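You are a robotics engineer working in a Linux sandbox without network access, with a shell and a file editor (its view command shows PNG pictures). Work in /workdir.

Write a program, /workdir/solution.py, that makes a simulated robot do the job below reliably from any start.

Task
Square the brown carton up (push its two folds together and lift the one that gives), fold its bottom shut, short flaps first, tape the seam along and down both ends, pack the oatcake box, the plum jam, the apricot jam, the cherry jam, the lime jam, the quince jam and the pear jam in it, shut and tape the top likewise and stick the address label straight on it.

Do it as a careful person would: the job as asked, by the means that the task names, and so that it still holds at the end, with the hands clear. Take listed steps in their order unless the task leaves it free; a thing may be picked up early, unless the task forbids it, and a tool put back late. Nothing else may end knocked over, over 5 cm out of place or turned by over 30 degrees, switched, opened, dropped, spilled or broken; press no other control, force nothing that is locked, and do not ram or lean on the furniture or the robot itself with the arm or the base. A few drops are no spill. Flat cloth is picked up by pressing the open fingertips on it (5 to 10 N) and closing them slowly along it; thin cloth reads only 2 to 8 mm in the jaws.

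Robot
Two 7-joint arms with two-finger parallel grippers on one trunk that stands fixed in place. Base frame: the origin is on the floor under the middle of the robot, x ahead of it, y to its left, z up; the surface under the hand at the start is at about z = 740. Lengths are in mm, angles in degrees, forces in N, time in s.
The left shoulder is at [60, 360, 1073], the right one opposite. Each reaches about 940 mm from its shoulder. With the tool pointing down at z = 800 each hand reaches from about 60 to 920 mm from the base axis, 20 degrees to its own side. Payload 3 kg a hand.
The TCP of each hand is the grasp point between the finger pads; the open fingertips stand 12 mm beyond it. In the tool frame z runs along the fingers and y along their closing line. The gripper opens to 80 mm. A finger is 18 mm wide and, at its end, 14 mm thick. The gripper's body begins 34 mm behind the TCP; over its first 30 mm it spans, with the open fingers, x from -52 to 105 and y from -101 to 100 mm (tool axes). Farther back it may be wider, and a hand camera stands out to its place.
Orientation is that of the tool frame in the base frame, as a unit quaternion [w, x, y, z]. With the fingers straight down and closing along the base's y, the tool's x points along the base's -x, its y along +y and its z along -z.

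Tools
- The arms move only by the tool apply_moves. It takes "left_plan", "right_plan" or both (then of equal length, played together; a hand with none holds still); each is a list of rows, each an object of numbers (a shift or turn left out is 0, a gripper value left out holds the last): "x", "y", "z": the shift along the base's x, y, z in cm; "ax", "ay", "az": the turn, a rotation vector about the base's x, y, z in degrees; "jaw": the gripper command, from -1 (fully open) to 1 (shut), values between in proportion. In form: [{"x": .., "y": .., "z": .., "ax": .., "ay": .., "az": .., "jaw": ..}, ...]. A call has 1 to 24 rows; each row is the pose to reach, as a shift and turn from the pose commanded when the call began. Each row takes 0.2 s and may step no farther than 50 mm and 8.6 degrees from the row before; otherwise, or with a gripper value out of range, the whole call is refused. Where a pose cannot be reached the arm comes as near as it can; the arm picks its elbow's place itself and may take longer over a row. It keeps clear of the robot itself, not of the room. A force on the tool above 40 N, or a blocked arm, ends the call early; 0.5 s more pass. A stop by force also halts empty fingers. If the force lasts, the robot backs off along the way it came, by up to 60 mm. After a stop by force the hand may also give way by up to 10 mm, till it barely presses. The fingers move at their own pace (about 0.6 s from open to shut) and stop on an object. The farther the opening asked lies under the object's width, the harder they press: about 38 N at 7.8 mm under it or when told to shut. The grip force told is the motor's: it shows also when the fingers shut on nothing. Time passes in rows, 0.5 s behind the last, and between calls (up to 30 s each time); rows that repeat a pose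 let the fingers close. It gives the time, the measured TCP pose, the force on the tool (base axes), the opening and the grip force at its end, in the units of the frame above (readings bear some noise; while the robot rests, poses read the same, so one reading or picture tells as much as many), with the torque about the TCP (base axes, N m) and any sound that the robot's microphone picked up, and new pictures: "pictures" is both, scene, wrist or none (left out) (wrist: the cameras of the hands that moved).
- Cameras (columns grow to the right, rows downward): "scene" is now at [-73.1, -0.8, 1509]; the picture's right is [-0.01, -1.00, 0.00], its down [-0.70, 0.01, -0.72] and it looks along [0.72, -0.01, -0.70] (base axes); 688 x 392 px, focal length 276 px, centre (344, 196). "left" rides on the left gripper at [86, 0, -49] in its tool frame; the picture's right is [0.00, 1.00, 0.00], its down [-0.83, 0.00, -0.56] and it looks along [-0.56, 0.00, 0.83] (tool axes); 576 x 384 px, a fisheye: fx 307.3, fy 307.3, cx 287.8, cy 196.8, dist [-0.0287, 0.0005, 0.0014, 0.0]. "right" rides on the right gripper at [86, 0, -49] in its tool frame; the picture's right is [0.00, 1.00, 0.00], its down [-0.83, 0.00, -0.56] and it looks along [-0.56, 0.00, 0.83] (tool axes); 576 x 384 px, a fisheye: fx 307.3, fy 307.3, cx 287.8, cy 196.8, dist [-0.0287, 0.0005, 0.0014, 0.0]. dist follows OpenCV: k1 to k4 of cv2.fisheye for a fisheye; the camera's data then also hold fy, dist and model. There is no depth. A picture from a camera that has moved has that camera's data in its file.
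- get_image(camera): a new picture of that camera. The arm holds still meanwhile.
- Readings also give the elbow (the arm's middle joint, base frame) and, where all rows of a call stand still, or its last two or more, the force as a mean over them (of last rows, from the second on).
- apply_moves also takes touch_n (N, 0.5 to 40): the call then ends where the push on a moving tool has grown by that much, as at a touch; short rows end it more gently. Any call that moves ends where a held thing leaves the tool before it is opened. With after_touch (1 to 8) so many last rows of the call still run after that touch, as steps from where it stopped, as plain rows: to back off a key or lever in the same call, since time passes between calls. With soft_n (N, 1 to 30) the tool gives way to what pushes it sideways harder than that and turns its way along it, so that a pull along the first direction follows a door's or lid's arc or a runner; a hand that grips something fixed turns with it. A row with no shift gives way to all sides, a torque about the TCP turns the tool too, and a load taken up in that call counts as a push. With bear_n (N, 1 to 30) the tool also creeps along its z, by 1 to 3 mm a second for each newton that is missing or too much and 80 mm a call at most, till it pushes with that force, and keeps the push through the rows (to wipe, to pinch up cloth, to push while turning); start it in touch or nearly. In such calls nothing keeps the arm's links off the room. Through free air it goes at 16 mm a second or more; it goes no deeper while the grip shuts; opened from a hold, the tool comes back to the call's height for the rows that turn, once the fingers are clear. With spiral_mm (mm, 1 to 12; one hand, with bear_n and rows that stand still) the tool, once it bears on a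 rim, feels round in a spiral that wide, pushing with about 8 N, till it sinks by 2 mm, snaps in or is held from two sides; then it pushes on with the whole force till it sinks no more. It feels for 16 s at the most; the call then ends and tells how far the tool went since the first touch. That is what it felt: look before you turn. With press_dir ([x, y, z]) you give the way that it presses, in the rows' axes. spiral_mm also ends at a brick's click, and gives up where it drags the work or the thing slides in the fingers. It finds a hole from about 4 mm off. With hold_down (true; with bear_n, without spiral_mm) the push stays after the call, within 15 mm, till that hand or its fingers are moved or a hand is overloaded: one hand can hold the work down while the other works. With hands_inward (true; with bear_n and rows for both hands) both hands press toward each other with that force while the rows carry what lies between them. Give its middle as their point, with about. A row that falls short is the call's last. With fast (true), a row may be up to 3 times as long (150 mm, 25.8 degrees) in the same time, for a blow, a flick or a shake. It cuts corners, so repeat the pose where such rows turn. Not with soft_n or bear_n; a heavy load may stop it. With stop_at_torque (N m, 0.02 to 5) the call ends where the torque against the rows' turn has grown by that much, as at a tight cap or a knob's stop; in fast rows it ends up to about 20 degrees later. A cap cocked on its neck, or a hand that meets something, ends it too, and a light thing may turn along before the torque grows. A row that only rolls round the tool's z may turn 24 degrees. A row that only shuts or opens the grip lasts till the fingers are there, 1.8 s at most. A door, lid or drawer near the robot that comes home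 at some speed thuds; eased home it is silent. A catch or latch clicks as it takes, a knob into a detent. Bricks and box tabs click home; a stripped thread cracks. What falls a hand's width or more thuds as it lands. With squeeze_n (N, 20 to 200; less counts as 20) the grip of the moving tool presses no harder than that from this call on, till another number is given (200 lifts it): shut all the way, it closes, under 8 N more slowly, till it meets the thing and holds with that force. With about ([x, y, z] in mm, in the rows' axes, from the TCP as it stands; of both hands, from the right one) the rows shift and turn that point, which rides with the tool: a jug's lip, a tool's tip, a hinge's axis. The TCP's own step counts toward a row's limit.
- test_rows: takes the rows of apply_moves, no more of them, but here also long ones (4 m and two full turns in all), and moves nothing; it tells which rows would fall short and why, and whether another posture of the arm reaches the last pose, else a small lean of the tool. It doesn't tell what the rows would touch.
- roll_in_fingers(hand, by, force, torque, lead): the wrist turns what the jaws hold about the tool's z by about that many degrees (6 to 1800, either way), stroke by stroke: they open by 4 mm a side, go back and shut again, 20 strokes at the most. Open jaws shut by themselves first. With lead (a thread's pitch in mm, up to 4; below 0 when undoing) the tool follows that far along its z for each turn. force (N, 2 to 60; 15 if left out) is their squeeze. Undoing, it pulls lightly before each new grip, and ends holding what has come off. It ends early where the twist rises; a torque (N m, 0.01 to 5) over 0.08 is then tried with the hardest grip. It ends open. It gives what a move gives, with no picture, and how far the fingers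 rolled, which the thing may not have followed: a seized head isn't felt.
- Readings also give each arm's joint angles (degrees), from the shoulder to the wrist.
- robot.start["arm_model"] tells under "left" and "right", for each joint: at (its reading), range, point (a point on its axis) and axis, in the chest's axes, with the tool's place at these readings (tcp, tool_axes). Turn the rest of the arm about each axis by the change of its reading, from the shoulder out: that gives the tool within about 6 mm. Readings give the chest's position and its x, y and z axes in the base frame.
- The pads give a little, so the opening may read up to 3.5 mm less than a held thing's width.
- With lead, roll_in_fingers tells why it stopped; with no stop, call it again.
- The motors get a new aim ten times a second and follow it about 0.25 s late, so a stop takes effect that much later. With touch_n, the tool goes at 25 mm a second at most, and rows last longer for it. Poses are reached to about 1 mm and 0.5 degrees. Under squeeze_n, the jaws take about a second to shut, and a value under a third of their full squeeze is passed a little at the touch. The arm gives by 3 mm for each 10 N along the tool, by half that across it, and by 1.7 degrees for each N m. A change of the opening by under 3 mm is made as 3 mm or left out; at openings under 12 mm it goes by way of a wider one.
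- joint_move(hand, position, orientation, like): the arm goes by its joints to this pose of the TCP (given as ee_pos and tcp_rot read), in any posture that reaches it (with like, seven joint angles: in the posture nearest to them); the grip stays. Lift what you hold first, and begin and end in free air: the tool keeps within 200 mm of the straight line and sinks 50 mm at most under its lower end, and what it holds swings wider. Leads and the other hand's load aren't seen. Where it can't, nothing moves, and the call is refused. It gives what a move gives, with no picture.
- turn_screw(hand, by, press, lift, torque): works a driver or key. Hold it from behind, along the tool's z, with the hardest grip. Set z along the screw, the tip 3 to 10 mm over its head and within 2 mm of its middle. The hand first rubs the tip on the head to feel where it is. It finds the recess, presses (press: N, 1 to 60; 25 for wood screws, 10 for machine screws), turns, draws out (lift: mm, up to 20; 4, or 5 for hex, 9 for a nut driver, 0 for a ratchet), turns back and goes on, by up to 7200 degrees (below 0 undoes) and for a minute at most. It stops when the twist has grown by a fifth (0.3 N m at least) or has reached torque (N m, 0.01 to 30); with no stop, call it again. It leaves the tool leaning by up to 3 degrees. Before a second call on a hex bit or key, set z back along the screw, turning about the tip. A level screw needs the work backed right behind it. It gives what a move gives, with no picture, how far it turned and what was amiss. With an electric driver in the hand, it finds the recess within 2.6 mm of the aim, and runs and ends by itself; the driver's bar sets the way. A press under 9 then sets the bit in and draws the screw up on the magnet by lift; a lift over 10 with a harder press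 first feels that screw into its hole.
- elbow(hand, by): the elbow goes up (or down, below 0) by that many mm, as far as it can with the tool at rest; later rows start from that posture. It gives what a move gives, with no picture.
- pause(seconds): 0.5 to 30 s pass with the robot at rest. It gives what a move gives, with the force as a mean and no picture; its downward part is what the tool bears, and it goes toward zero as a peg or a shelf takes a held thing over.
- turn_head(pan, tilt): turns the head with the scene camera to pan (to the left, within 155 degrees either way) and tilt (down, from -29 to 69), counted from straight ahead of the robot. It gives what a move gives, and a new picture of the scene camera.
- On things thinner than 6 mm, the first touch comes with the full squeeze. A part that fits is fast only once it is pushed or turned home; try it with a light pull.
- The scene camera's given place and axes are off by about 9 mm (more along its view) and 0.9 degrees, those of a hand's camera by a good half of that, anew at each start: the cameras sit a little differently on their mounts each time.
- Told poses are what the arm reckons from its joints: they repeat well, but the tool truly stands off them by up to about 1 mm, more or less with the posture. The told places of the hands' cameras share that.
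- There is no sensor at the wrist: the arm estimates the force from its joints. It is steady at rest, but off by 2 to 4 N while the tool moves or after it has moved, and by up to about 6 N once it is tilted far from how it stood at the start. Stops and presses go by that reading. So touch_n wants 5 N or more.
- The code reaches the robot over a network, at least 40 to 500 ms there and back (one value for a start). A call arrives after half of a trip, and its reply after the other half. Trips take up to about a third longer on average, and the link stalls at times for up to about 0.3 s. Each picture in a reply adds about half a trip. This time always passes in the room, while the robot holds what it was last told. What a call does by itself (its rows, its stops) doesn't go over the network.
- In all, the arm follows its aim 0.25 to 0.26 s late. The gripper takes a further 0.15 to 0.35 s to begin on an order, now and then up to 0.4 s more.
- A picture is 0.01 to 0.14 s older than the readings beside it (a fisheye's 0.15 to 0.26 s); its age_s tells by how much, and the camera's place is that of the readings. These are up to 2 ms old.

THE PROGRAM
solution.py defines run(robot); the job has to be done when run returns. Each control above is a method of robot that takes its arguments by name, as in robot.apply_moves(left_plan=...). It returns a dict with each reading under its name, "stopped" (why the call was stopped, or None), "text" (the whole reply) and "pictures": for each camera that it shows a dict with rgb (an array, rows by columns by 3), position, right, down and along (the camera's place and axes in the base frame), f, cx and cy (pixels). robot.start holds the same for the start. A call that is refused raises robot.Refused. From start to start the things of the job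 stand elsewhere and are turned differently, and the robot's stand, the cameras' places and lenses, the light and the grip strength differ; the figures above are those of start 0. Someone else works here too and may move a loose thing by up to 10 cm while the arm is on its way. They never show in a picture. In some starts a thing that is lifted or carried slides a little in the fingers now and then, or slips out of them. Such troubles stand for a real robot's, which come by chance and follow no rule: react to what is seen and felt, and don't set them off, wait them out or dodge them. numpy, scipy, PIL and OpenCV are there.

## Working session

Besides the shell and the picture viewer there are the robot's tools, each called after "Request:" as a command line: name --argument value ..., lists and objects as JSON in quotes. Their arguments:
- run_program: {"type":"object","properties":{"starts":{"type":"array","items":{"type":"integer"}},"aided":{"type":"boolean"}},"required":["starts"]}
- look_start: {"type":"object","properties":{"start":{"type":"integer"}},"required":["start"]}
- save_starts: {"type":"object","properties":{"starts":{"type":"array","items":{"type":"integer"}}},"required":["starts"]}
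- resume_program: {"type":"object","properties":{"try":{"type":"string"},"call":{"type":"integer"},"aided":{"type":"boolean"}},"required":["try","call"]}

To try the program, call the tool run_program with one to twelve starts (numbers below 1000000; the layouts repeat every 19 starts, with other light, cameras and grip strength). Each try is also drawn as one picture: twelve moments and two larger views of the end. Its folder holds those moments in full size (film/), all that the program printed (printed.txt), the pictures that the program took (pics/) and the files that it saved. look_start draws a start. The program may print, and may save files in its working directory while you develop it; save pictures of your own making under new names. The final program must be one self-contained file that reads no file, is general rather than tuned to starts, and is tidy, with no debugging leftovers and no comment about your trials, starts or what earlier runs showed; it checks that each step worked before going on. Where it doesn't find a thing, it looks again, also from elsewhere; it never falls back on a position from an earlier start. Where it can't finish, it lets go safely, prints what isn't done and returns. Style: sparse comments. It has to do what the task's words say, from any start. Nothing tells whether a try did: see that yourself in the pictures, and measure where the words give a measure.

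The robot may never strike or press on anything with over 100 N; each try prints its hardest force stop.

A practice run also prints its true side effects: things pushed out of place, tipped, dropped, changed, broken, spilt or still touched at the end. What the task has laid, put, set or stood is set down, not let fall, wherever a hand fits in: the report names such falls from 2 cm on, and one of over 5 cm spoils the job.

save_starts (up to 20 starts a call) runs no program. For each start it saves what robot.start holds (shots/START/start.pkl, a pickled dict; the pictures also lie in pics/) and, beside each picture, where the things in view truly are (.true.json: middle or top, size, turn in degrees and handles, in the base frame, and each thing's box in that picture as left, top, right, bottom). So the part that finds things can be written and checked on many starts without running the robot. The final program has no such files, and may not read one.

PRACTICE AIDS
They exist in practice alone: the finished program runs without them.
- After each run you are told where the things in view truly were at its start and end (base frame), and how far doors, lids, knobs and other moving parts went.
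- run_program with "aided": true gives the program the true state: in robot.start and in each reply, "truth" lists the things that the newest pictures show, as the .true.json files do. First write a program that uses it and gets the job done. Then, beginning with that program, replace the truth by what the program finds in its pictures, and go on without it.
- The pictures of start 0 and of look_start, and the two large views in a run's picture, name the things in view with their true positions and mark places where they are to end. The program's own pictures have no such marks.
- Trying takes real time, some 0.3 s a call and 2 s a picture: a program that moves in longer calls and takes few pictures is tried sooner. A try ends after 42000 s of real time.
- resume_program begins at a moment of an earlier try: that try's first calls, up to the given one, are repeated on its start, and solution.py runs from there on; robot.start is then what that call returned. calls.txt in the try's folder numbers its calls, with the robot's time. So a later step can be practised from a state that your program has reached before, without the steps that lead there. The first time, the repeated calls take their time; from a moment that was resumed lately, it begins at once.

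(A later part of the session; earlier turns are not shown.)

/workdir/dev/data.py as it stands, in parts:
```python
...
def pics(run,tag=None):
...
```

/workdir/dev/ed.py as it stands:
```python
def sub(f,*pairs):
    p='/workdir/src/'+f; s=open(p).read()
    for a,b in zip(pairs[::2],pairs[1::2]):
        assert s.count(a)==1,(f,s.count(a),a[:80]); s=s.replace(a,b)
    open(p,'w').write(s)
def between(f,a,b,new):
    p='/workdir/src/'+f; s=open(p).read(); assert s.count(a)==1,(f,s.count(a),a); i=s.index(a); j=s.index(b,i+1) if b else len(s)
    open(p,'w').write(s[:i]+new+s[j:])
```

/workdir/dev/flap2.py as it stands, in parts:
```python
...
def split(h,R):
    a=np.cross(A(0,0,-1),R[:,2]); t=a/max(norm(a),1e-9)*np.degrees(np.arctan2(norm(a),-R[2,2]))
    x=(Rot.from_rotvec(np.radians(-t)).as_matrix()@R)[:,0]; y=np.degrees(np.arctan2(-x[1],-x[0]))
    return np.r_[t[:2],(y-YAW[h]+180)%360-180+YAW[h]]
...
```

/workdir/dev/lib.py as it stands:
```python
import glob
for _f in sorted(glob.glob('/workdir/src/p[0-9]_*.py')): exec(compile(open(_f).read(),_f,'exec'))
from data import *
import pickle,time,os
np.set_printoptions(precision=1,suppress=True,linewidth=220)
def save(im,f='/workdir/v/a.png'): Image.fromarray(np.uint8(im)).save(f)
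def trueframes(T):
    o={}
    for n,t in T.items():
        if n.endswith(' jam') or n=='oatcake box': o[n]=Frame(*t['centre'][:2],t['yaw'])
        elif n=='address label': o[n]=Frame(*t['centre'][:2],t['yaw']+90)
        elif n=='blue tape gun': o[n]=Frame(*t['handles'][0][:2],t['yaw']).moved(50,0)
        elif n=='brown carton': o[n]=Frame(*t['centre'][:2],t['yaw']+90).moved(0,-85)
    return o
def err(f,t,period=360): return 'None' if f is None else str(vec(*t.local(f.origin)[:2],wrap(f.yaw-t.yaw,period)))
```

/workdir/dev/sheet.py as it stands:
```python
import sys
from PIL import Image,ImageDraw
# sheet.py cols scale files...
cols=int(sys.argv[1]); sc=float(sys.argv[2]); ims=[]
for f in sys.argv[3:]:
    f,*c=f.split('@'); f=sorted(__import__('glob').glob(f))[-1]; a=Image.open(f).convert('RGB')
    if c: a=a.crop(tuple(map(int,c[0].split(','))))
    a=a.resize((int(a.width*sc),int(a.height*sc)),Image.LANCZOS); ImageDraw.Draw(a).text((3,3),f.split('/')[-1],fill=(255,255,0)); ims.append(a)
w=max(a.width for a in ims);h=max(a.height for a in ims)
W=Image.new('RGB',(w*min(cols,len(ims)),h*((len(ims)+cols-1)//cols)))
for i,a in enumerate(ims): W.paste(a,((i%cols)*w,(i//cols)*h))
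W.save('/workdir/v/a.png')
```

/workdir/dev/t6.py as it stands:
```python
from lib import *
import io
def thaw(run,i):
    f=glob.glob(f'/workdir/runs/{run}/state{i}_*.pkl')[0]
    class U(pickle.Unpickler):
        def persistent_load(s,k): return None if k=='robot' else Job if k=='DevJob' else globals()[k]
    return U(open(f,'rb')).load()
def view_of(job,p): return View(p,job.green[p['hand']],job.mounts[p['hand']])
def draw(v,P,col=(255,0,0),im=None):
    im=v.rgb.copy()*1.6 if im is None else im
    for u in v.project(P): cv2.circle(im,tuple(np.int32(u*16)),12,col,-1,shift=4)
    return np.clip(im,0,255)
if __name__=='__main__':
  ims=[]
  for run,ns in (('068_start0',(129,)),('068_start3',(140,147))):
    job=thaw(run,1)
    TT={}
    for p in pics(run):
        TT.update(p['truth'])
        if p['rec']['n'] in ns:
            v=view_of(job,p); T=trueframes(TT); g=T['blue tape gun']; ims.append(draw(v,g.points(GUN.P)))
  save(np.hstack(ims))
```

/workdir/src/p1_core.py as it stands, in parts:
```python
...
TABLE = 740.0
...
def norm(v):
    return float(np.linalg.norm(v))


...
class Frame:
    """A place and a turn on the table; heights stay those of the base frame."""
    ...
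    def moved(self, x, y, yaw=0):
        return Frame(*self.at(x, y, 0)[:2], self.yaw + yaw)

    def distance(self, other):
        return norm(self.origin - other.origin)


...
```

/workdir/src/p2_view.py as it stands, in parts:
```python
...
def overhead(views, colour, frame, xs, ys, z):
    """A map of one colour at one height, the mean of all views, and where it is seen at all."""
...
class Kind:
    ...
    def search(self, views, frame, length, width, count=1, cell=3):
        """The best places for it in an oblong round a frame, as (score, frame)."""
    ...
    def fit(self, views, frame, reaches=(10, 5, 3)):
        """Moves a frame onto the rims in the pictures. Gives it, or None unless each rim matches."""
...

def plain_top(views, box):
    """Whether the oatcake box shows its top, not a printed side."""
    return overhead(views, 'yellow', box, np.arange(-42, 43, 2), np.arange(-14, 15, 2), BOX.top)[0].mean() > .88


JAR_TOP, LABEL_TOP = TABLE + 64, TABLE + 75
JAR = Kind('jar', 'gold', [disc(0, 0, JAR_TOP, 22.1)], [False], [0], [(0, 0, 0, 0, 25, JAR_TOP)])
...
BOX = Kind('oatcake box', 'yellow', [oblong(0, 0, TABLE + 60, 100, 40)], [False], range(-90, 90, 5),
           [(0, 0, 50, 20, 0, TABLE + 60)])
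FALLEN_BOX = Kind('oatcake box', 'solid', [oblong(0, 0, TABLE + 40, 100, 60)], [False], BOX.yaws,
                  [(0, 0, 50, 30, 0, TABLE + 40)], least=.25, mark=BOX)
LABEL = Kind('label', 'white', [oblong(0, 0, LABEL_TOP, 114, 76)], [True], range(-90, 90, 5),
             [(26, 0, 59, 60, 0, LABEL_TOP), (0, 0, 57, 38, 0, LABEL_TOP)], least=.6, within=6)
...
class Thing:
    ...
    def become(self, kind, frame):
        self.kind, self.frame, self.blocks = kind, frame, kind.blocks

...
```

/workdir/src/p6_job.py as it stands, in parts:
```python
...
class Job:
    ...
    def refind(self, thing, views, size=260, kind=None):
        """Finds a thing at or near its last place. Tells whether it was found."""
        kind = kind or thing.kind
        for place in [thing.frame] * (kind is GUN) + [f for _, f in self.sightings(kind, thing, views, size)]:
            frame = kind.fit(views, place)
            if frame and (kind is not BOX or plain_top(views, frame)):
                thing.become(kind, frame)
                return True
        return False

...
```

Request:
run_program --starts '[57,58,60,61,51,56]' --aided true

```text
start 57: the program ran to its end; ended at 98 s after 52 calls; force stops 0; side effects: parcel jar is still touched; picture: runs/096_start57/film.png
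truly, at the start (base frame, mm): oatcake box middle [719.0, 250.0, 770.0], turned 57.0 degrees; brown carton inside top [675.0, 70.0, 828.0], turned -90.0 degrees; plum jam middle [765.0, 368.0, 772.0], turned 77.0 degrees; apricot jam middle [563.0, 234.0, 772.0], turned 22.0 degrees; cherry jam middle [625.0, 432.0, 772.0], turned -41.0 degrees; lime jam middle [599.0, -341.0, 772.0], turned 100.0 degrees; quince jam middle [593.0, -466.0, 772.0], turned -20.0 degrees; pear jam middle [690.0, -287.0, 772.0], turned -75.0 degrees; address label middle [845.0, 295.0, 815.0], turned -90.0 degrees; brown carton back bottom flap middle [626.0, -100.0, 752.0], turned to 0.0 degrees (shut 90.0, open 0.0); brown carton back wall middle [720.0, -100.0, 752.0], turned to 178.0 degrees (shut 90.0, open 0.0); brown carton left bottom flap middle [630.0, 105.0, 749.0], turned to 0.0 degrees (shut 90.0, open 0.0); brown carton front bottom flap middle [626.0, 70.0, 742.0], turned to 0.0 degrees (shut 90.0, open 0.0); brown carton back top flap middle [814.0, -100.0, 752.0], turned to 0.0 degrees (shut 90.0, open 0.0); brown carton left wall middle [720.0, 105.0, 749.0], turned to 2.0 degrees (shut 90.0, open 0.0)
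truly, at the end (base frame, mm): brown carton middle [720.0, 70.0, 742.0], turned -90.0 degrees; oatcake box middle [562.0, 335.0, 760.0], turned 90.0 degrees; brown carton inside top [675.0, 70.0, 828.0], turned -90.0 degrees; plum jam middle [765.0, 368.0, 772.0], turned 77.0 degrees; apricot jam middle [563.0, 234.0, 772.0], turned 22.0 degrees; cherry jam middle [625.0, 432.0, 772.0], turned -41.0 degrees; lime jam middle [599.0, -341.0, 772.0], turned 100.0 degrees; quince jam middle [593.0, -466.0, 860.0], turned -20.0 degrees; pear jam middle [690.0, -287.0, 772.0], turned -75.0 degrees; address label middle [845.0, 295.0, 815.0], turned -90.0 degrees; blue tape gun middle [834.0, -371.0, 769.0], turned 10.0 degrees; brown carton left bottom flap middle [630.0, 105.0, 749.0], turned to 0.0 degrees (shut 90.0, open 0.0); brown carton front bottom flap middle [626.0, 70.0, 742.0], turned to 0.0 degrees (shut 90.0, open 0.0); brown carton left wall middle [720.0, 105.0, 749.0], turned to 2.0 degrees (shut 90.0, open 0.0); brown carton right bottom flap middle [630.0, -135.0, 745.0], turned to -0.0 degrees (shut 90.0, open 0.0); label feeder middle [871.0, 295.0, 777.0], turned -90.0 degrees
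truly, parts that move: brown carton back bottom flap turns from 90 (shut) to 0 (open) degrees: 0 at the start, 0 to 0 on the way, 0 at the end; brown carton back wall turns from 90 (shut) to 0 (open) degrees: 178 at the start, 178 to 178 on the way, 178 at the end; brown carton left bottom flap turns from 90 (shut) to 0 (open) degrees: 0 at the start, 0 to 0 on the way, 0 at the end; brown carton front bottom flap turns from 90 (shut) to 0 (open) degrees: 0 at the start, 0 to 0 on the way, 0 at the end; brown carton back top flap turns from 90 (shut) to 0 (open) degrees: 0 at the start, 0 to 0 on the way, 0 at the end; brown carton left wall turns from 90 (shut) to 0 (open) degrees: 2 at the start, 2 to 2 on the way, 2 at the end; brown carton right bottom flap turns from 90 (shut) to 0 (open) degrees: -0 at the start, -0 to -0 on the way, -0 at the end; brown carton left top flap turns from 90 (shut) to 0 (open) degrees: 0 at the start, 0 to 0 on the way, 0 at the end
box ok 40 True
roll FAIL 52 <lambda>:2033>lay_jar:2027>handle:1436>errand:2017 TypeError('cannot unpack non-iterable NoneType object')

start 58: the program ran to its end; ended at 110 s after 62 calls; force stops 0; side effects: parcel jar is still touched; picture: runs/096_start58/film.png
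truly, at the start (base frame, mm): brown carton middle [706.0, 50.0, 742.0], turned -90.0 degrees; oatcake box middle [757.0, 382.0, 770.0], turned -108.0 degrees; brown carton inside top [661.0, 50.0, 828.0], turned -90.0 degrees; plum jam middle [760.0, 281.0, 772.0], turned -65.0 degrees; apricot jam middle [591.0, 350.0, 772.0], turned -82.0 degrees; cherry jam middle [689.0, 275.0, 772.0], turned 2.0 degrees; lime jam middle [620.0, -370.0, 772.0], turned -77.0 degrees; quince jam middle [569.0, -447.0, 772.0], turned 28.0 degrees; pear jam middle [690.0, -287.0, 772.0], turned -75.0 degrees; address label middle [845.0, 295.0, 815.0], turned -90.0 degrees; brown carton back bottom flap middle [611.0, -119.0, 752.0], turned to 0.0 degrees (shut 90.0, open 0.0); brown carton right bottom flap middle [615.0, -155.0, 745.0], turned to -0.0 degrees (shut 90.0, open 0.0); brown carton back wall middle [705.0, -120.0, 752.0], turned to 178.0 degrees (shut 90.0, open 0.0); brown carton front bottom flap middle [612.0, 50.0, 742.0], turned to 0.0 degrees (shut 90.0, open 0.0); brown carton left bottom flap middle [616.0, 86.0, 749.0], turned to 0.0 degrees (shut 90.0, open 0.0); label feeder middle [871.0, 295.0, 777.0], turned -90.0 degrees
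truly, at the end (base frame, mm): brown carton middle [706.0, 50.0, 742.0], turned -90.0 degrees; oatcake box middle [744.0, 462.0, 760.0], turned -90.0 degrees; brown carton inside top [661.0, 50.0, 828.0], turned -90.0 degrees; plum jam middle [760.0, 281.0, 772.0], turned -65.0 degrees; apricot jam middle [591.0, 350.0, 772.0], turned -82.0 degrees; cherry jam middle [689.0, 275.0, 772.0], turned 2.0 degrees; lime jam middle [620.0, -370.0, 772.0], turned -77.0 degrees; quince jam middle [570.0, -448.0, 860.0], turned 27.0 degrees; pear jam middle [690.0, -287.0, 772.0], turned -75.0 degrees; address label middle [845.0, 295.0, 815.0], turned -90.0 degrees; blue tape gun middle [834.0, -371.0, 769.0], turned 10.0 degrees; brown carton right bottom flap middle [615.0, -155.0, 745.0], turned to -0.0 degrees (shut 90.0, open 0.0); brown carton right wall middle [705.0, -155.0, 745.0], turned to 2.0 degrees (shut 90.0, open 0.0); brown carton back bottom flap middle [611.0, -119.0, 752.0], turned to 0.0 degrees (shut 90.0, open 0.0); label feeder middle [871.0, 295.0, 777.0], turned -90.0 degrees; brown carton back wall middle [705.0, -120.0, 752.0], turned to 178.0 degrees (shut 90.0, open 0.0)
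truly, parts that move: brown carton back bottom flap turns from 90 (shut) to 0 (open) degrees: 0 at the start, 0 to 0 on the way, 0 at the end; brown carton right bottom flap turns from 90 (shut) to 0 (open) degrees: -0 at the start, -0 to -0 on the way, -0 at the end; brown carton back wall turns from 90 (shut) to 0 (open) degrees: 178 at the start, 178 to 178 on the way, 178 at the end; brown carton front bottom flap turns from 90 (shut) to 0 (open) degrees: 0 at the start, 0 to 0 on the way, 0 at the end; brown carton left bottom flap turns from 90 (shut) to 0 (open) degrees: 0 at the start, 0 to 0 on the way, 0 at the end; brown carton left wall turns from 90 (shut) to 0 (open) degrees: 2 at the start, 2 to 2 on the way, 2 at the end; brown carton left top flap turns from 90 (shut) to 0 (open) degrees: 0 at the start, 0 to 0 on the way, 0 at the end; brown carton back top flap turns from 90 (shut) to 0 (open) degrees: 0 at the start, 0 to 0 on the way, 0 at the end
box FAIL 51 <lambda>:2033>topple_box:2007>handle:1436><lambda>:2007>look_for:1294 Trouble('the oatcake box is not to be found')
roll FAIL 62 <lambda>:2033>lay_jar:2027>handle:1436>errand:2017 TypeError('cannot unpack non-iterable NoneType object')

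start 60: the program ran to its end; ended at 87 s after 48 calls; force stops 0; side effects: parcel jar is still touched; picture: runs/096_start60/film.png
truly, at the start (base frame, mm): brown carton middle [689.0, 77.0, 742.0], turned -90.0 degrees; oatcake box middle [792.0, 326.0, 770.0], turned 31.0 degrees; brown carton inside top [644.0, 77.0, 828.0], turned -90.0 degrees; plum jam middle [791.0, 431.0, 772.0], turned -152.0 degrees; apricot jam middle [599.0, 344.0, 772.0], turned -104.0 degrees; cherry jam middle [680.0, 261.0, 772.0], turned 135.0 degrees; lime jam middle [598.0, -289.0, 772.0], turned -91.0 degrees; quince jam middle [630.0, -396.0, 772.0], turned -7.0 degrees; pear jam middle [684.0, -254.0, 772.0], turned -79.0 degrees; address label middle [940.0, 268.0, 815.0], turned -81.0 degrees; brown carton back bottom flap middle [595.0, -93.0, 752.0], turned to 0.0 degrees (shut 90.0, open 0.0); brown carton back wall middle [689.0, -93.0, 752.0], turned to 178.0 degrees (shut 90.0, open 0.0); brown carton left bottom flap middle [598.0, 112.0, 749.0], turned to 0.0 degrees (shut 90.0, open 0.0); brown carton left wall middle [688.0, 112.0, 749.0], turned to 2.0 degrees (shut 90.0, open 0.0); brown carton back top flap middle [783.0, -92.0, 752.0], turned to 0.0 degrees (shut 90.0, open 0.0); brown carton front bottom flap middle [595.0, 77.0, 742.0], turned to 0.0 degrees (shut 90.0, open 0.0)
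truly, at the end (base frame, mm): brown carton middle [689.0, 77.0, 742.0], turned -90.0 degrees; oatcake box middle [685.0, 459.0, 760.0], turned 0.0 degrees; brown carton inside top [644.0, 77.0, 828.0], turned -90.0 degrees; plum jam middle [791.0, 431.0, 772.0], turned -152.0 degrees; apricot jam middle [599.0, 344.0, 772.0], turned -104.0 degrees; cherry jam middle [680.0, 261.0, 772.0], turned 135.0 degrees; lime jam middle [598.0, -289.0, 772.0], turned -91.0 degrees; quince jam middle [630.0, -397.0, 860.0], turned -7.0 degrees; pear jam middle [684.0, -254.0, 772.0], turned -79.0 degrees; address label middle [940.0, 268.0, 815.0], turned -81.0 degrees; blue tape gun middle [862.0, -355.0, 769.0], turned -1.0 degrees; brown carton right bottom flap middle [599.0, -128.0, 745.0], turned to -0.0 degrees (shut 90.0, open 0.0); brown carton right wall middle [689.0, -128.0, 745.0], turned to 2.0 degrees (shut 90.0, open 0.0); brown carton back bottom flap middle [595.0, -93.0, 752.0], turned to 0.0 degrees (shut 90.0, open 0.0); brown carton back wall middle [689.0, -93.0, 752.0], turned to 178.0 degrees (shut 90.0, open 0.0); brown carton right top flap middle [779.0, -128.0, 745.0], turned to -0.0 degrees (shut 90.0, open 0.0)
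truly, parts that move: brown carton back bottom flap turns from 90 (shut) to 0 (open) degrees: 0 at the start, 0 to 0 on the way, 0 at the end; brown carton back wall turns from 90 (shut) to 0 (open) degrees: 178 at the start, 178 to 178 on the way, 178 at the end; brown carton left bottom flap turns from 90 (shut) to 0 (open) degrees: 0 at the start, 0 to 0 on the way, 0 at the end; brown carton left wall turns from 90 (shut) to 0 (open) degrees: 2 at the start, 2 to 2 on the way, 2 at the end; brown carton back top flap turns from 90 (shut) to 0 (open) degrees: 0 at the start, 0 to 0 on the way, 0 at the end; brown carton front bottom flap turns from 90 (shut) to 0 (open) degrees: 0 at the start, 0 to 0 on the way, 0 at the end; brown carton left top flap turns from 90 (shut) to 0 (open) degrees: 0 at the start, 0 to 0 on the way, 0 at the end; brown carton right bottom flap turns from 90 (shut) to 0 (open) degrees: -0 at the start, -0 to -0 on the way, -0 at the end
box ok 37 True
roll FAIL 48 <lambda>:2033>lay_jar:2027>handle:1436>errand:2017 TypeError('cannot unpack non-iterable NoneType object')

start 61: the program ran to its end; ended at 91 s after 52 calls; force stops 0; side effects: parcel jar is still touched; picture: runs/096_start61/film.png
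truly, at the start (base frame, mm): oatcake box middle [758.0, 281.0, 770.0], turned -168.0 degrees; brown carton inside top [675.0, 120.0, 828.0], turned -90.0 degrees; plum jam middle [640.0, 406.0, 772.0], turned 178.0 degrees; apricot jam middle [551.0, 381.0, 772.0], turned 174.0 degrees; cherry jam middle [608.0, 544.0, 772.0], turned 68.0 degrees; lime jam middle [584.0, -194.0, 772.0], turned 36.0 degrees; quince jam middle [609.0, -327.0, 772.0], turned -90.0 degrees; pear jam middle [786.0, -193.0, 772.0], turned -55.0 degrees; address label middle [825.0, 399.0, 815.0], turned -84.0 degrees; brown carton right bottom flap middle [630.0, -85.0, 745.0], turned to -0.0 degrees (shut 90.0, open 0.0); brown carton back bottom flap middle [626.0, -50.0, 752.0], turned to 0.0 degrees (shut 90.0, open 0.0); brown carton left bottom flap middle [630.0, 155.0, 749.0], turned to 0.0 degrees (shut 90.0, open 0.0); brown carton back wall middle [720.0, -50.0, 752.0], turned to 178.0 degrees (shut 90.0, open 0.0); brown carton front bottom flap middle [626.0, 120.0, 742.0], turned to 0.0 degrees (shut 90.0, open 0.0); brown carton back top flap middle [814.0, -50.0, 752.0], turned to 0.0 degrees (shut 90.0, open 0.0); brown carton left wall middle [720.0, 155.0, 749.0], turned to 2.0 degrees (shut 90.0, open 0.0)
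truly, at the end (base frame, mm): brown carton middle [720.0, 120.0, 742.0], turned -90.0 degrees; oatcake box middle [631.0, 311.0, 760.0], turned -89.0 degrees; brown carton inside top [675.0, 120.0, 828.0], turned -90.0 degrees; plum jam middle [640.0, 406.0, 772.0], turned 178.0 degrees; apricot jam middle [551.0, 381.0, 772.0], turned 174.0 degrees; cherry jam middle [608.0, 544.0, 772.0], turned 68.0 degrees; lime jam middle [584.0, -194.0, 772.0], turned 36.0 degrees; quince jam middle [610.0, -327.0, 859.0], turned -90.0 degrees; pear jam middle [786.0, -193.0, 772.0], turned -55.0 degrees; address label middle [825.0, 399.0, 815.0], turned -84.0 degrees; brown carton right bottom flap middle [630.0, -85.0, 745.0], turned to -0.0 degrees (shut 90.0, open 0.0); blue tape gun middle [846.0, -352.0, 769.0], turned 14.0 degrees; brown carton right wall middle [720.0, -85.0, 745.0], turned to 2.0 degrees (shut 90.0, open 0.0); brown carton back bottom flap middle [626.0, -50.0, 752.0], turned to 0.0 degrees (shut 90.0, open 0.0); brown carton back wall middle [720.0, -50.0, 752.0], turned to 178.0 degrees (shut 90.0, open 0.0); brown carton left bottom flap middle [630.0, 155.0, 749.0], turned to 0.0 degrees (shut 90.0, open 0.0)
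truly, parts that move: brown carton right bottom flap turns from 90 (shut) to 0 (open) degrees: -0 at the start, -0 to -0 on the way, -0 at the end; brown carton back bottom flap turns from 90 (shut) to 0 (open) degrees: 0 at the start, 0 to 0 on the way, 0 at the end; brown carton left bottom flap turns from 90 (shut) to 0 (open) degrees: 0 at the start, 0 to 0 on the way, 0 at the end; brown carton back wall turns from 90 (shut) to 0 (open) degrees: 178 at the start, 178 to 178 on the way, 178 at the end; brown carton front bottom flap turns from 90 (shut) to 0 (open) degrees: 0 at the start, 0 to 0 on the way, 0 at the end; brown carton back top flap turns from 90 (shut) to 0 (open) degrees: 0 at the start, 0 to 0 on the way, 0 at the end; brown carton left wall turns from 90 (shut) to 0 (open) degrees: 2 at the start, 2 to 2 on the way, 2 at the end; brown carton left top flap turns from 90 (shut) to 0 (open) degrees: 0 at the start, 0 to 0 on the way, 0 at the end
box ok 43 True
roll FAIL 52 <lambda>:2033>lay_jar:2027>handle:1436>errand:2017 TypeError('cannot unpack non-iterable NoneType object')

start 51: the program ran to its end; ended at 46 s after 32 calls; force stops 1, the hardest at 40 N; side effects: none; picture: runs/096_start51/film.png
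truly, at the start (base frame, mm): oatcake box middle [619.0, 498.0, 770.0], turned 0.0 degrees; brown carton inside top [624.0, 156.0, 828.0], turned -67.0 degrees; plum jam middle [716.0, 402.0, 772.0], turned -44.0 degrees; apricot jam middle [744.0, 553.0, 772.0], turned -98.0 degrees; cherry jam middle [951.0, 234.0, 772.0], turned -174.0 degrees; lime jam middle [592.0, -159.0, 772.0], turned 46.0 degrees; quince jam middle [584.0, -283.0, 772.0], turned 22.0 degrees; pear jam middle [756.0, -166.0, 772.0], turned -54.0 degrees; address label middle [877.0, 376.0, 815.0], turned -98.0 degrees; brown carton back bottom flap middle [644.0, -20.0, 752.0], turned to 0.0 degrees (shut 90.0, open 0.0); brown carton front bottom flap middle [578.0, 137.0, 742.0], turned to 0.0 degrees (shut 90.0, open 0.0); brown carton left bottom flap middle [568.0, 171.0, 749.0], turned to 0.0 degrees (shut 90.0, open 0.0); brown carton back wall middle [730.0, 17.0, 752.0], turned to 178.0 degrees (shut 90.0, open 0.0); brown carton left wall middle [651.0, 206.0, 749.0], turned to 2.0 degrees (shut 90.0, open 0.0); brown carton back top flap middle [817.0, 53.0, 752.0], turned to 0.0 degrees (shut 90.0, open 0.0)
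truly, at the end (base frame, mm): brown carton middle [665.0, 173.0, 742.0], turned -67.0 degrees; oatcake box middle [611.0, 569.0, 760.0], turned -3.0 degrees; brown carton inside top [624.0, 156.0, 828.0], turned -67.0 degrees; plum jam middle [716.0, 402.0, 772.0], turned -44.0 degrees; apricot jam middle [744.0, 553.0, 772.0], turned -98.0 degrees; cherry jam middle [951.0, 234.0, 772.0], turned -174.0 degrees; lime jam middle [592.0, -159.0, 772.0], turned 46.0 degrees; quince jam middle [584.0, -283.0, 772.0], turned 22.0 degrees; pear jam middle [756.0, -166.0, 772.0], turned -54.0 degrees; address label middle [877.0, 376.0, 815.0], turned -98.0 degrees; blue tape gun middle [835.0, -279.0, 769.0], turned 13.0 degrees; brown carton left top flap middle [734.0, 241.0, 749.0], turned to 0.0 degrees (shut 90.0, open 0.0); label feeder middle [902.0, 372.0, 777.0], turned -98.0 degrees; brown carton right bottom flap middle [661.0, -50.0, 745.0], turned to -0.0 degrees (shut 90.0, open 0.0); brown carton left wall middle [651.0, 206.0, 749.0], turned to 2.0 degrees (shut 90.0, open 0.0); brown carton right wall middle [744.0, -16.0, 745.0], turned to 2.0 degrees (shut 90.0, open 0.0)
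truly, parts that move: brown carton back bottom flap turns from 90 (shut) to 0 (open) degrees: 0 at the start, 0 to 0 on the way, 0 at the end; brown carton front bottom flap turns from 90 (shut) to 0 (open) degrees: 0 at the start, 0 to 0 on the way, 0 at the end; brown carton left bottom flap turns from 90 (shut) to 0 (open) degrees: 0 at the start, 0 to 0 on the way, 0 at the end; brown carton back wall turns from 90 (shut) to 0 (open) degrees: 178 at the start, 178 to 178 on the way, 178 at the end; brown carton left wall turns from 90 (shut) to 0 (open) degrees: 2 at the start, 2 to 2 on the way, 2 at the end; brown carton back top flap turns from 90 (shut) to 0 (open) degrees: 0 at the start, 0 to 0 on the way, 0 at the end; brown carton left top flap turns from 90 (shut) to 0 (open) degrees: 0 at the start, 0 to 0 on the way, 0 at the end; brown carton front top flap turns from 90 (shut) to 0 (open) degrees: 0 at the start, 0 to 0 on the way, 0 at the end
box FAIL 32 <lambda>:2033>topple_box:2007>handle:1436>errand:2005>shift:266>play:236>send:250>check_stop:262 Stopped('stopped in row 3 (left hand): the force on the tool passed its limit at 40 N (the readings are from after the stop)')

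start 56: the program ran to its end; ended at 80 s after 47 calls; force stops 0; side effects: parcel jar is still touched; picture: runs/096_start56/film.png
truly, at the start (base frame, mm): brown carton middle [709.0, 76.0, 742.0], turned -82.0 degrees; oatcake box middle [593.0, 426.0, 770.0], turned 117.0 degrees; brown carton inside top [665.0, 70.0, 828.0], turned -82.0 degrees; plum jam middle [741.0, 314.0, 772.0], turned 152.0 degrees; apricot jam middle [816.0, 455.0, 772.0], turned 134.0 degrees; cherry jam middle [610.0, 269.0, 772.0], turned -159.0 degrees; lime jam middle [604.0, -282.0, 772.0], turned -90.0 degrees; quince jam middle [587.0, -358.0, 772.0], turned -133.0 degrees; pear jam middle [683.0, -286.0, 772.0], turned -107.0 degrees; address label middle [849.0, 312.0, 815.0], turned -93.0 degrees; brown carton back bottom flap middle [640.0, -105.0, 752.0], turned to 0.0 degrees (shut 90.0, open 0.0); brown carton back wall middle [733.0, -92.0, 752.0], turned to 178.0 degrees (shut 90.0, open 0.0); brown carton back top flap middle [826.0, -79.0, 752.0], turned to 0.0 degrees (shut 90.0, open 0.0); brown carton front bottom flap middle [617.0, 63.0, 742.0], turned to 0.0 degrees (shut 90.0, open 0.0); brown carton left bottom flap middle [616.0, 99.0, 749.0], turned to 0.0 degrees (shut 90.0, open 0.0); brown carton left wall middle [705.0, 111.0, 749.0], turned to 2.0 degrees (shut 90.0, open 0.0)
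truly, at the end (base frame, mm): brown carton middle [709.0, 76.0, 742.0], turned -82.0 degrees; oatcake box middle [664.0, 393.0, 760.0], turned 90.0 degrees; brown carton inside top [665.0, 70.0, 828.0], turned -82.0 degrees; plum jam middle [741.0, 314.0, 772.0], turned 152.0 degrees; apricot jam middle [816.0, 455.0, 772.0], turned 134.0 degrees; cherry jam middle [610.0, 269.0, 772.0], turned -159.0 degrees; lime jam middle [604.0, -282.0, 772.0], turned -90.0 degrees; quince jam middle [587.0, -359.0, 860.0], turned -133.0 degrees; pear jam middle [683.0, -286.0, 772.0], turned -107.0 degrees; address label middle [849.0, 312.0, 815.0], turned -93.0 degrees; brown carton right bottom flap middle [648.0, -139.0, 745.0], turned to -0.0 degrees (shut 90.0, open 0.0); blue tape gun middle [813.0, -424.0, 769.0], turned 9.0 degrees; brown carton back bottom flap middle [640.0, -105.0, 752.0], turned to 0.0 degrees (shut 90.0, open 0.0); brown carton right wall middle [737.0, -127.0, 745.0], turned to 2.0 degrees (shut 90.0, open 0.0); brown carton back wall middle [733.0, -92.0, 752.0], turned to 178.0 degrees (shut 90.0, open 0.0); brown carton left bottom flap middle [616.0, 99.0, 749.0], turned to 0.0 degrees (shut 90.0, open 0.0)
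truly, parts that move: brown carton back bottom flap turns from 90 (shut) to 0 (open) degrees: 0 at the start, 0 to 0 on the way, 0 at the end; brown carton back wall turns from 90 (shut) to 0 (open) degrees: 178 at the start, 178 to 178 on the way, 178 at the end; brown carton back top flap turns from 90 (shut) to 0 (open) degrees: 0 at the start, 0 to 0 on the way, 0 at the end; brown carton front bottom flap turns from 90 (shut) to 0 (open) degrees: 0 at the start, 0 to 0 on the way, 0 at the end; brown carton left bottom flap turns from 90 (shut) to 0 (open) degrees: 0 at the start, 0 to 0 on the way, 0 at the end; brown carton left wall turns from 90 (shut) to 0 (open) degrees: 2 at the start, 2 to 2 on the way, 2 at the end; brown carton left top flap turns from 90 (shut) to 0 (open) degrees: 0 at the start, 0 to 0 on the way, 0 at the end; brown carton front top flap turns from 90 (shut) to 0 (open) degrees: 0 at the start, 0 to 0 on the way, 0 at the end
box ok 36 True
roll FAIL 47 <lambda>:2033>lay_jar:2027>handle:1436>errand:2017 TypeError('cannot unpack non-iterable NoneType object')
```

```bash
cd /workdir/dev; python3 lg.py 096 "REFIND|refind" | grep -E "==|oatc"; python3 t62.py 096_start58 096_start57 096_start60 096_start61 096_start56; python3 sheet.py 3 1.0 "../runs/096_start58/p03[0-9]_left.png" "../runs/096_start57/p04[0]_left.png" "../runs/096_start60/p037_left.png" "../runs/096_start61/p043_left.png" "../runs/096_start56/p036_left.png"
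```

```text
== 096_start51
23 refind oatcake box True  moved 1.0 err [-2.   0.4  0.4]
== 096_start56
23 refind oatcake box True  moved 1.2 err [-0.1 -1.4  0. ]
36 REFIND oatcake box False  moved 0.0 err [ 0. 44.  0.]
36 REFIND oatcake box True LYING moved 44.9 err [ 1.3 -0.9  0.1]
== 096_start57
23 refind oatcake box True  moved 1.5 err [-0.3 -0.8 -0.2]
40 REFIND oatcake box False  moved 0.0 err [ -2. -46.  -0.]
40 REFIND oatcake box True LYING moved 45.3 err [ 1.5 -0.9  0. ]
== 096_start58
23 refind oatcake box True  moved 0.6 err [ 1.6 -1.   0.5]
36 REFIND oatcake box False  moved 0.0 err [ 2. 44.  0.]
36 REFIND oatcake box False  moved 0.0 err [ 2. 44.  0.]
39 REFIND oatcake box False  moved 0.0 err [ 2. 44.  0.]
39 REFIND oatcake box False  moved 0.0 err [ 2. 44.  0.]
42 REFIND oatcake box False  moved 0.0 err [ 2. 44.  0.]
42 REFIND oatcake box False  moved 0.0 err [ 2. 44.  0.]
45 REFIND oatcake box False  moved 0.0 err [ 2. 44.  0.]
45 REFIND oatcake box False  moved 0.0 err [ 2. 44.  0.]
48 REFIND oatcake box False  moved 0.0 err [ 2. 44.  0.]
48 REFIND oatcake box False  moved 0.0 err [ 2. 44.  0.]
51 REFIND oatcake box False  moved 0.0 err [ 2. 44.  0.]
51 REFIND oatcake box False  moved 0.0 err [ 2. 44.  0.]
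== 096_start60
23 refind oatcake box True  moved 0.4 err [-0.5  0.5  0.3]
37 REFIND oatcake box False  moved 0.0 err [ 0. 42.  0.]
37 REFIND oatcake box True LYING moved 42.3 err [-10.1   0.9   0.2]
== 096_start61
23 refind oatcake box True  moved 1.0 err [-0.8  0.6 -0.3]
37 REFIND oatcake box False  moved 0.0 err [ 0.7 42.  -1. ]
37 REFIND oatcake box False  moved 0.0 err [ 0.7 42.  -1. ]
40 REFIND oatcake box False  moved 0.0 err [ 0.7 42.  -1. ]
40 REFIND oatcake box False  moved 0.0 err [ 0.7 42.  -1. ]
43 REFIND oatcake box False  moved 0.0 err [ 0.7 42.  -1. ]
43 REFIND oatcake box True LYING moved 40.6 err [ 2.3  1.4 -0.1]
36 1016 solid 0.91 [-1. -4.  0.] [ 1.2 -0.4 -0.1] yellow 0.43 [  2. -13.  -5.] [ 1.2 -0.4 -0.1] [ 1.2 -0.4 -0.1] upright None NoneTraceback (most recent call last):
  File "/workdir/dev/t62.py", line 13, in <module>
    pl=b and overhead([v],'yellow',b,np.arange(-42,43,2),np.arange(-14,15,2),BOX_TOP)[0].mean()
                                                                             ^^^^^^^
NameError: name 'BOX_TOP' is not defined
```

View /workdir/v/a.png

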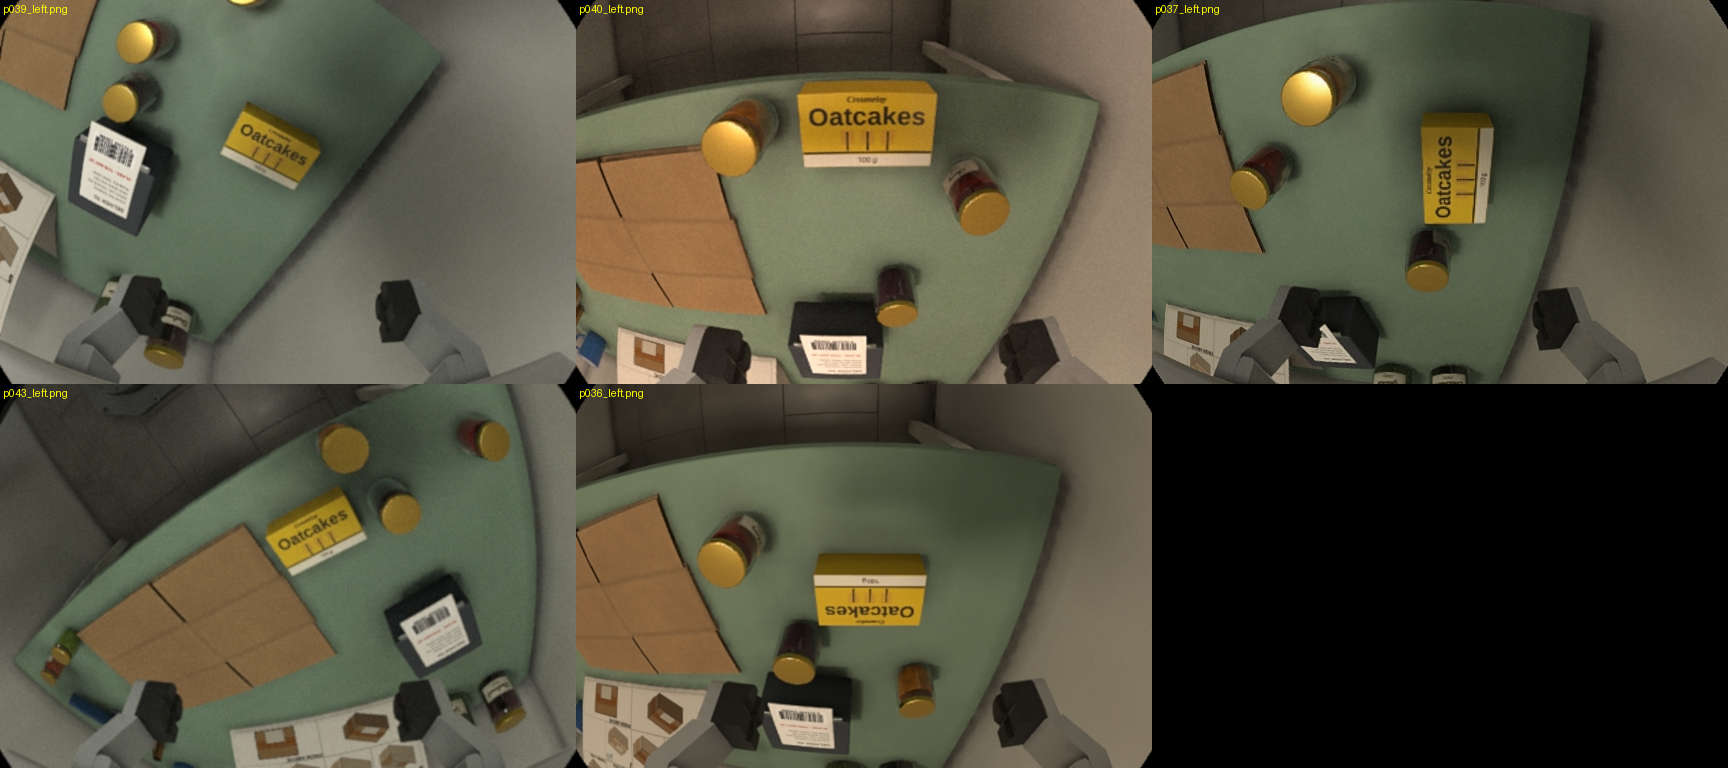

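```bash
cd /workdir/dev; cat > e.py <<'E'
from ed import *
between('p2_view.py','def plain_top','JAR_TOP, LABEL','''def yellow_share(views, frame, z):
    """How much of the oatcake box's upper face is yellow: all of its top, but only part of a printed side."""
    return overhead(views, 'yellow', frame, np.arange(-42, 43, 2), np.arange(-14, 15, 2), z)[0].mean()


''')
sub('p2_view.py',"], least=.25, mark=BOX)","])")
sub('p6_job.py',"if frame and (kind is not BOX or plain_top(views, frame)):","if frame and yellow_share(views, frame, kind.top) >= {BOX: .88, FALLEN_BOX: .3}.get(kind, 0):")
E
python3 e.py; cat > t62.py <<'E'
from t6 import *
for run in sys.argv[1:]:
    fs=sorted(glob.glob(f'/workdir/runs/{run}/state*_*.pkl')); job=thaw(run,int(fs[0].split('state')[1].split('_')[0]))
    for p in pics(run):
        t=p['truth'].get('oatcake box'); w=p['rec']['where']
        if not t or t['centre'][2]>765 or not w: continue
        f=Frame(*t['centre'][:2],t['yaw']); v=view_of(job,p)
        if norm((v.position-f.origin)[:2])>200: continue
        job.box.become(BOX,f.moved(10,40,20)); a=job.refind(job.box,[v],400,BOX); b=job.refind(job.box,[v],400,FALLEN_BOX)
        print(run,p['rec']['n'],round(v.position[2]),a,b,err(job.box.frame,f,180),round(float(yellow_share([v],f,TABLE+40)),2),[round(s,2) for s,_ in FALLEN_BOX.search([v],f,400,400,4)])
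E
python3 t62.py 096_start58 096_start57 096_start60 096_start61 096_start56 095_start55
```

```text
096_start58 36 1016 False False [10. 40. 20.] 0.18 [0.94, 0.74, 0.71, 0.67]
096_start58 39 1096 False True [ 1.2 -0.7 -0.2] 0.43 [0.87, 0.75, 0.74, 0.7]
096_start58 42 1096 False True [ 1.8 -0.2 -0.2] 0.5 [0.9, 0.7, 0.69, 0.64]
096_start58 45 1017 False False [10. 40. 20.] 0.13 [0.95, 0.75, 0.71, 0.69]
096_start58 48 1095 False True [ 1.2 -1.   0.1] 0.4 [0.86, 0.75, 0.75, 0.7]
096_start58 51 1096 False True [ 1.6 -0.5 -0. ] 0.53 [0.91, 0.69, 0.68, 0.65]
096_start57 40 992 False True [ 1.4 -0.7 -0.3] 0.69 [0.93, 0.76, 0.72, 0.71]
096_start60 37 1015 False True [-0.3  0.9  0.2] 0.59 [0.91, 0.73, 0.7, 0.68]
096_start61 37 1012 False True [2.4 0.7 0.1] 0.67 [0.91, 0.62, 0.58, 0.56]
096_start61 40 1092 False True [ 2.5  2.1 -0.2] 0.68 [0.83, 0.8, 0.73, 0.57]
096_start61 43 1091 False True [ 2.3  1.4 -0.1] 0.64 [0.85, 0.78, 0.7, 0.61]
096_start56 36 1003 False True [ 1.3 -0.9  0.1] 0.76 [0.85, 0.79, 0.77, 0.74]
095_start55 249 1008 False False [10. 40. 20.] 0.74 [0.75, 0.72, 0.68, 0.62]
095_start55 252 891 False True [ 0.4  1.  -0.2] 0.55 [0.89, 0.75, 0.75, 0.64]
095_start55 255 894 False True [ 0.2  0.6 -0.1] 0.45 [0.94, 0.61, 0.45, 0.44]
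095_start55 267 891 False True [ 0.4  1.  -0.2] 0.47 [0.88, 0.78, 0.72, 0.69]
095_start55 270 1007 False True [0.3 0.2 0. ] 0.43 [0.76, 0.75, 0.7, 0.6]
095_start55 273 891 False True [ 0.3  0.8 -0.2] 0.51 [0.93, 0.76, 0.73, 0.62]
095_start55 276 890 False True [ 0.1  1.  -0.2] 0.47 [0.88, 0.77, 0.74, 0.66]
095_start55 279 1009 False True [ 0.3  0.3 -0.1] 0.36 [0.77, 0.75, 0.7, 0.6]
095_start55 285 890 False True [ 0.1  0.9 -0.2] 0.5 [0.94, 0.76, 0.72, 0.63]
095_start55 288 1008 False True [-0.2 -0.  -0. ] 0.39 [0.77, 0.75, 0.7, 0.6]
095_start55 291 891 False True [ 0.3  1.1 -0.2] 0.52 [0.93, 0.76, 0.73, 0.62]
095_start55 294 890 False True [ 0.7  1.  -0.2] 0.46 [0.88, 0.77, 0.73, 0.69]
095_start55 297 1009 False True [ 0.4  0.4 -0. ] 0.4 [0.77, 0.75, 0.7, 0.6]
```

```bash
cd /workdir/dev; cat > t61.py <<'E'
from t6 import *
from collections import Counter
C=Counter()
for run in sorted(os.listdir('/workdir/runs')):
    if run<'084': continue
    fs=sorted(glob.glob(f'/workdir/runs/{run}/state*_*.pkl'))
    if not fs: continue
    try: job=thaw(run,int(fs[0].split('state')[1].split('_')[0]))
    except Exception as e: continue
    for p in pics(run):
        t=p['truth'].get('oatcake box'); w=p['rec']['where']
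        if not t or t['centre'][2]<765 or p['rec']['tag'] in('shutting the top','taping the top','sticking the label on','drawing the hands back'): continue
        f=Frame(*t['centre'][:2],t['yaw']); v=view_of(job,p)
        if f.distance(job.work)<100 or norm((v.position-f.origin)[:2])>160: continue
        a=BOX.fit([v],BOX.search([v],f,200,200)[0][1]); a=bool(a and yellow_share([v],a,BOX.top)>.88)
        b=[g for g in (FALLEN_BOX.fit([v],g) for s,g in FALLEN_BOX.search([v],f,300,300,4) if s>.4 and g.distance(f)<50) if g]
        C['close' if v.position[2]<950 else 'far',a,bool(b)]+=1
        if not a and b: print(run,p['rec']['n'],round(v.position[2]),err(b[0],f,180),round(float(yellow_share([v],f,BOX.top)),2))
print(C)
E
python3 t61.py
```

```text
089_start39 38 893 [-8.  -7.3  0.5] 0.83
089_start46 281 898 [ -8.1 -25.    0. ] 0.76
090_start58 38 902 [-2.9 -5.3  0.1] 0.79
Counter({('far', False, False): 184, ('far', True, True): 56, ('close', False, False): 43, ('far', True, False): 38, ('close', True, False): 29, ('close', True, True): 22, ('close', False, True): 3})
```

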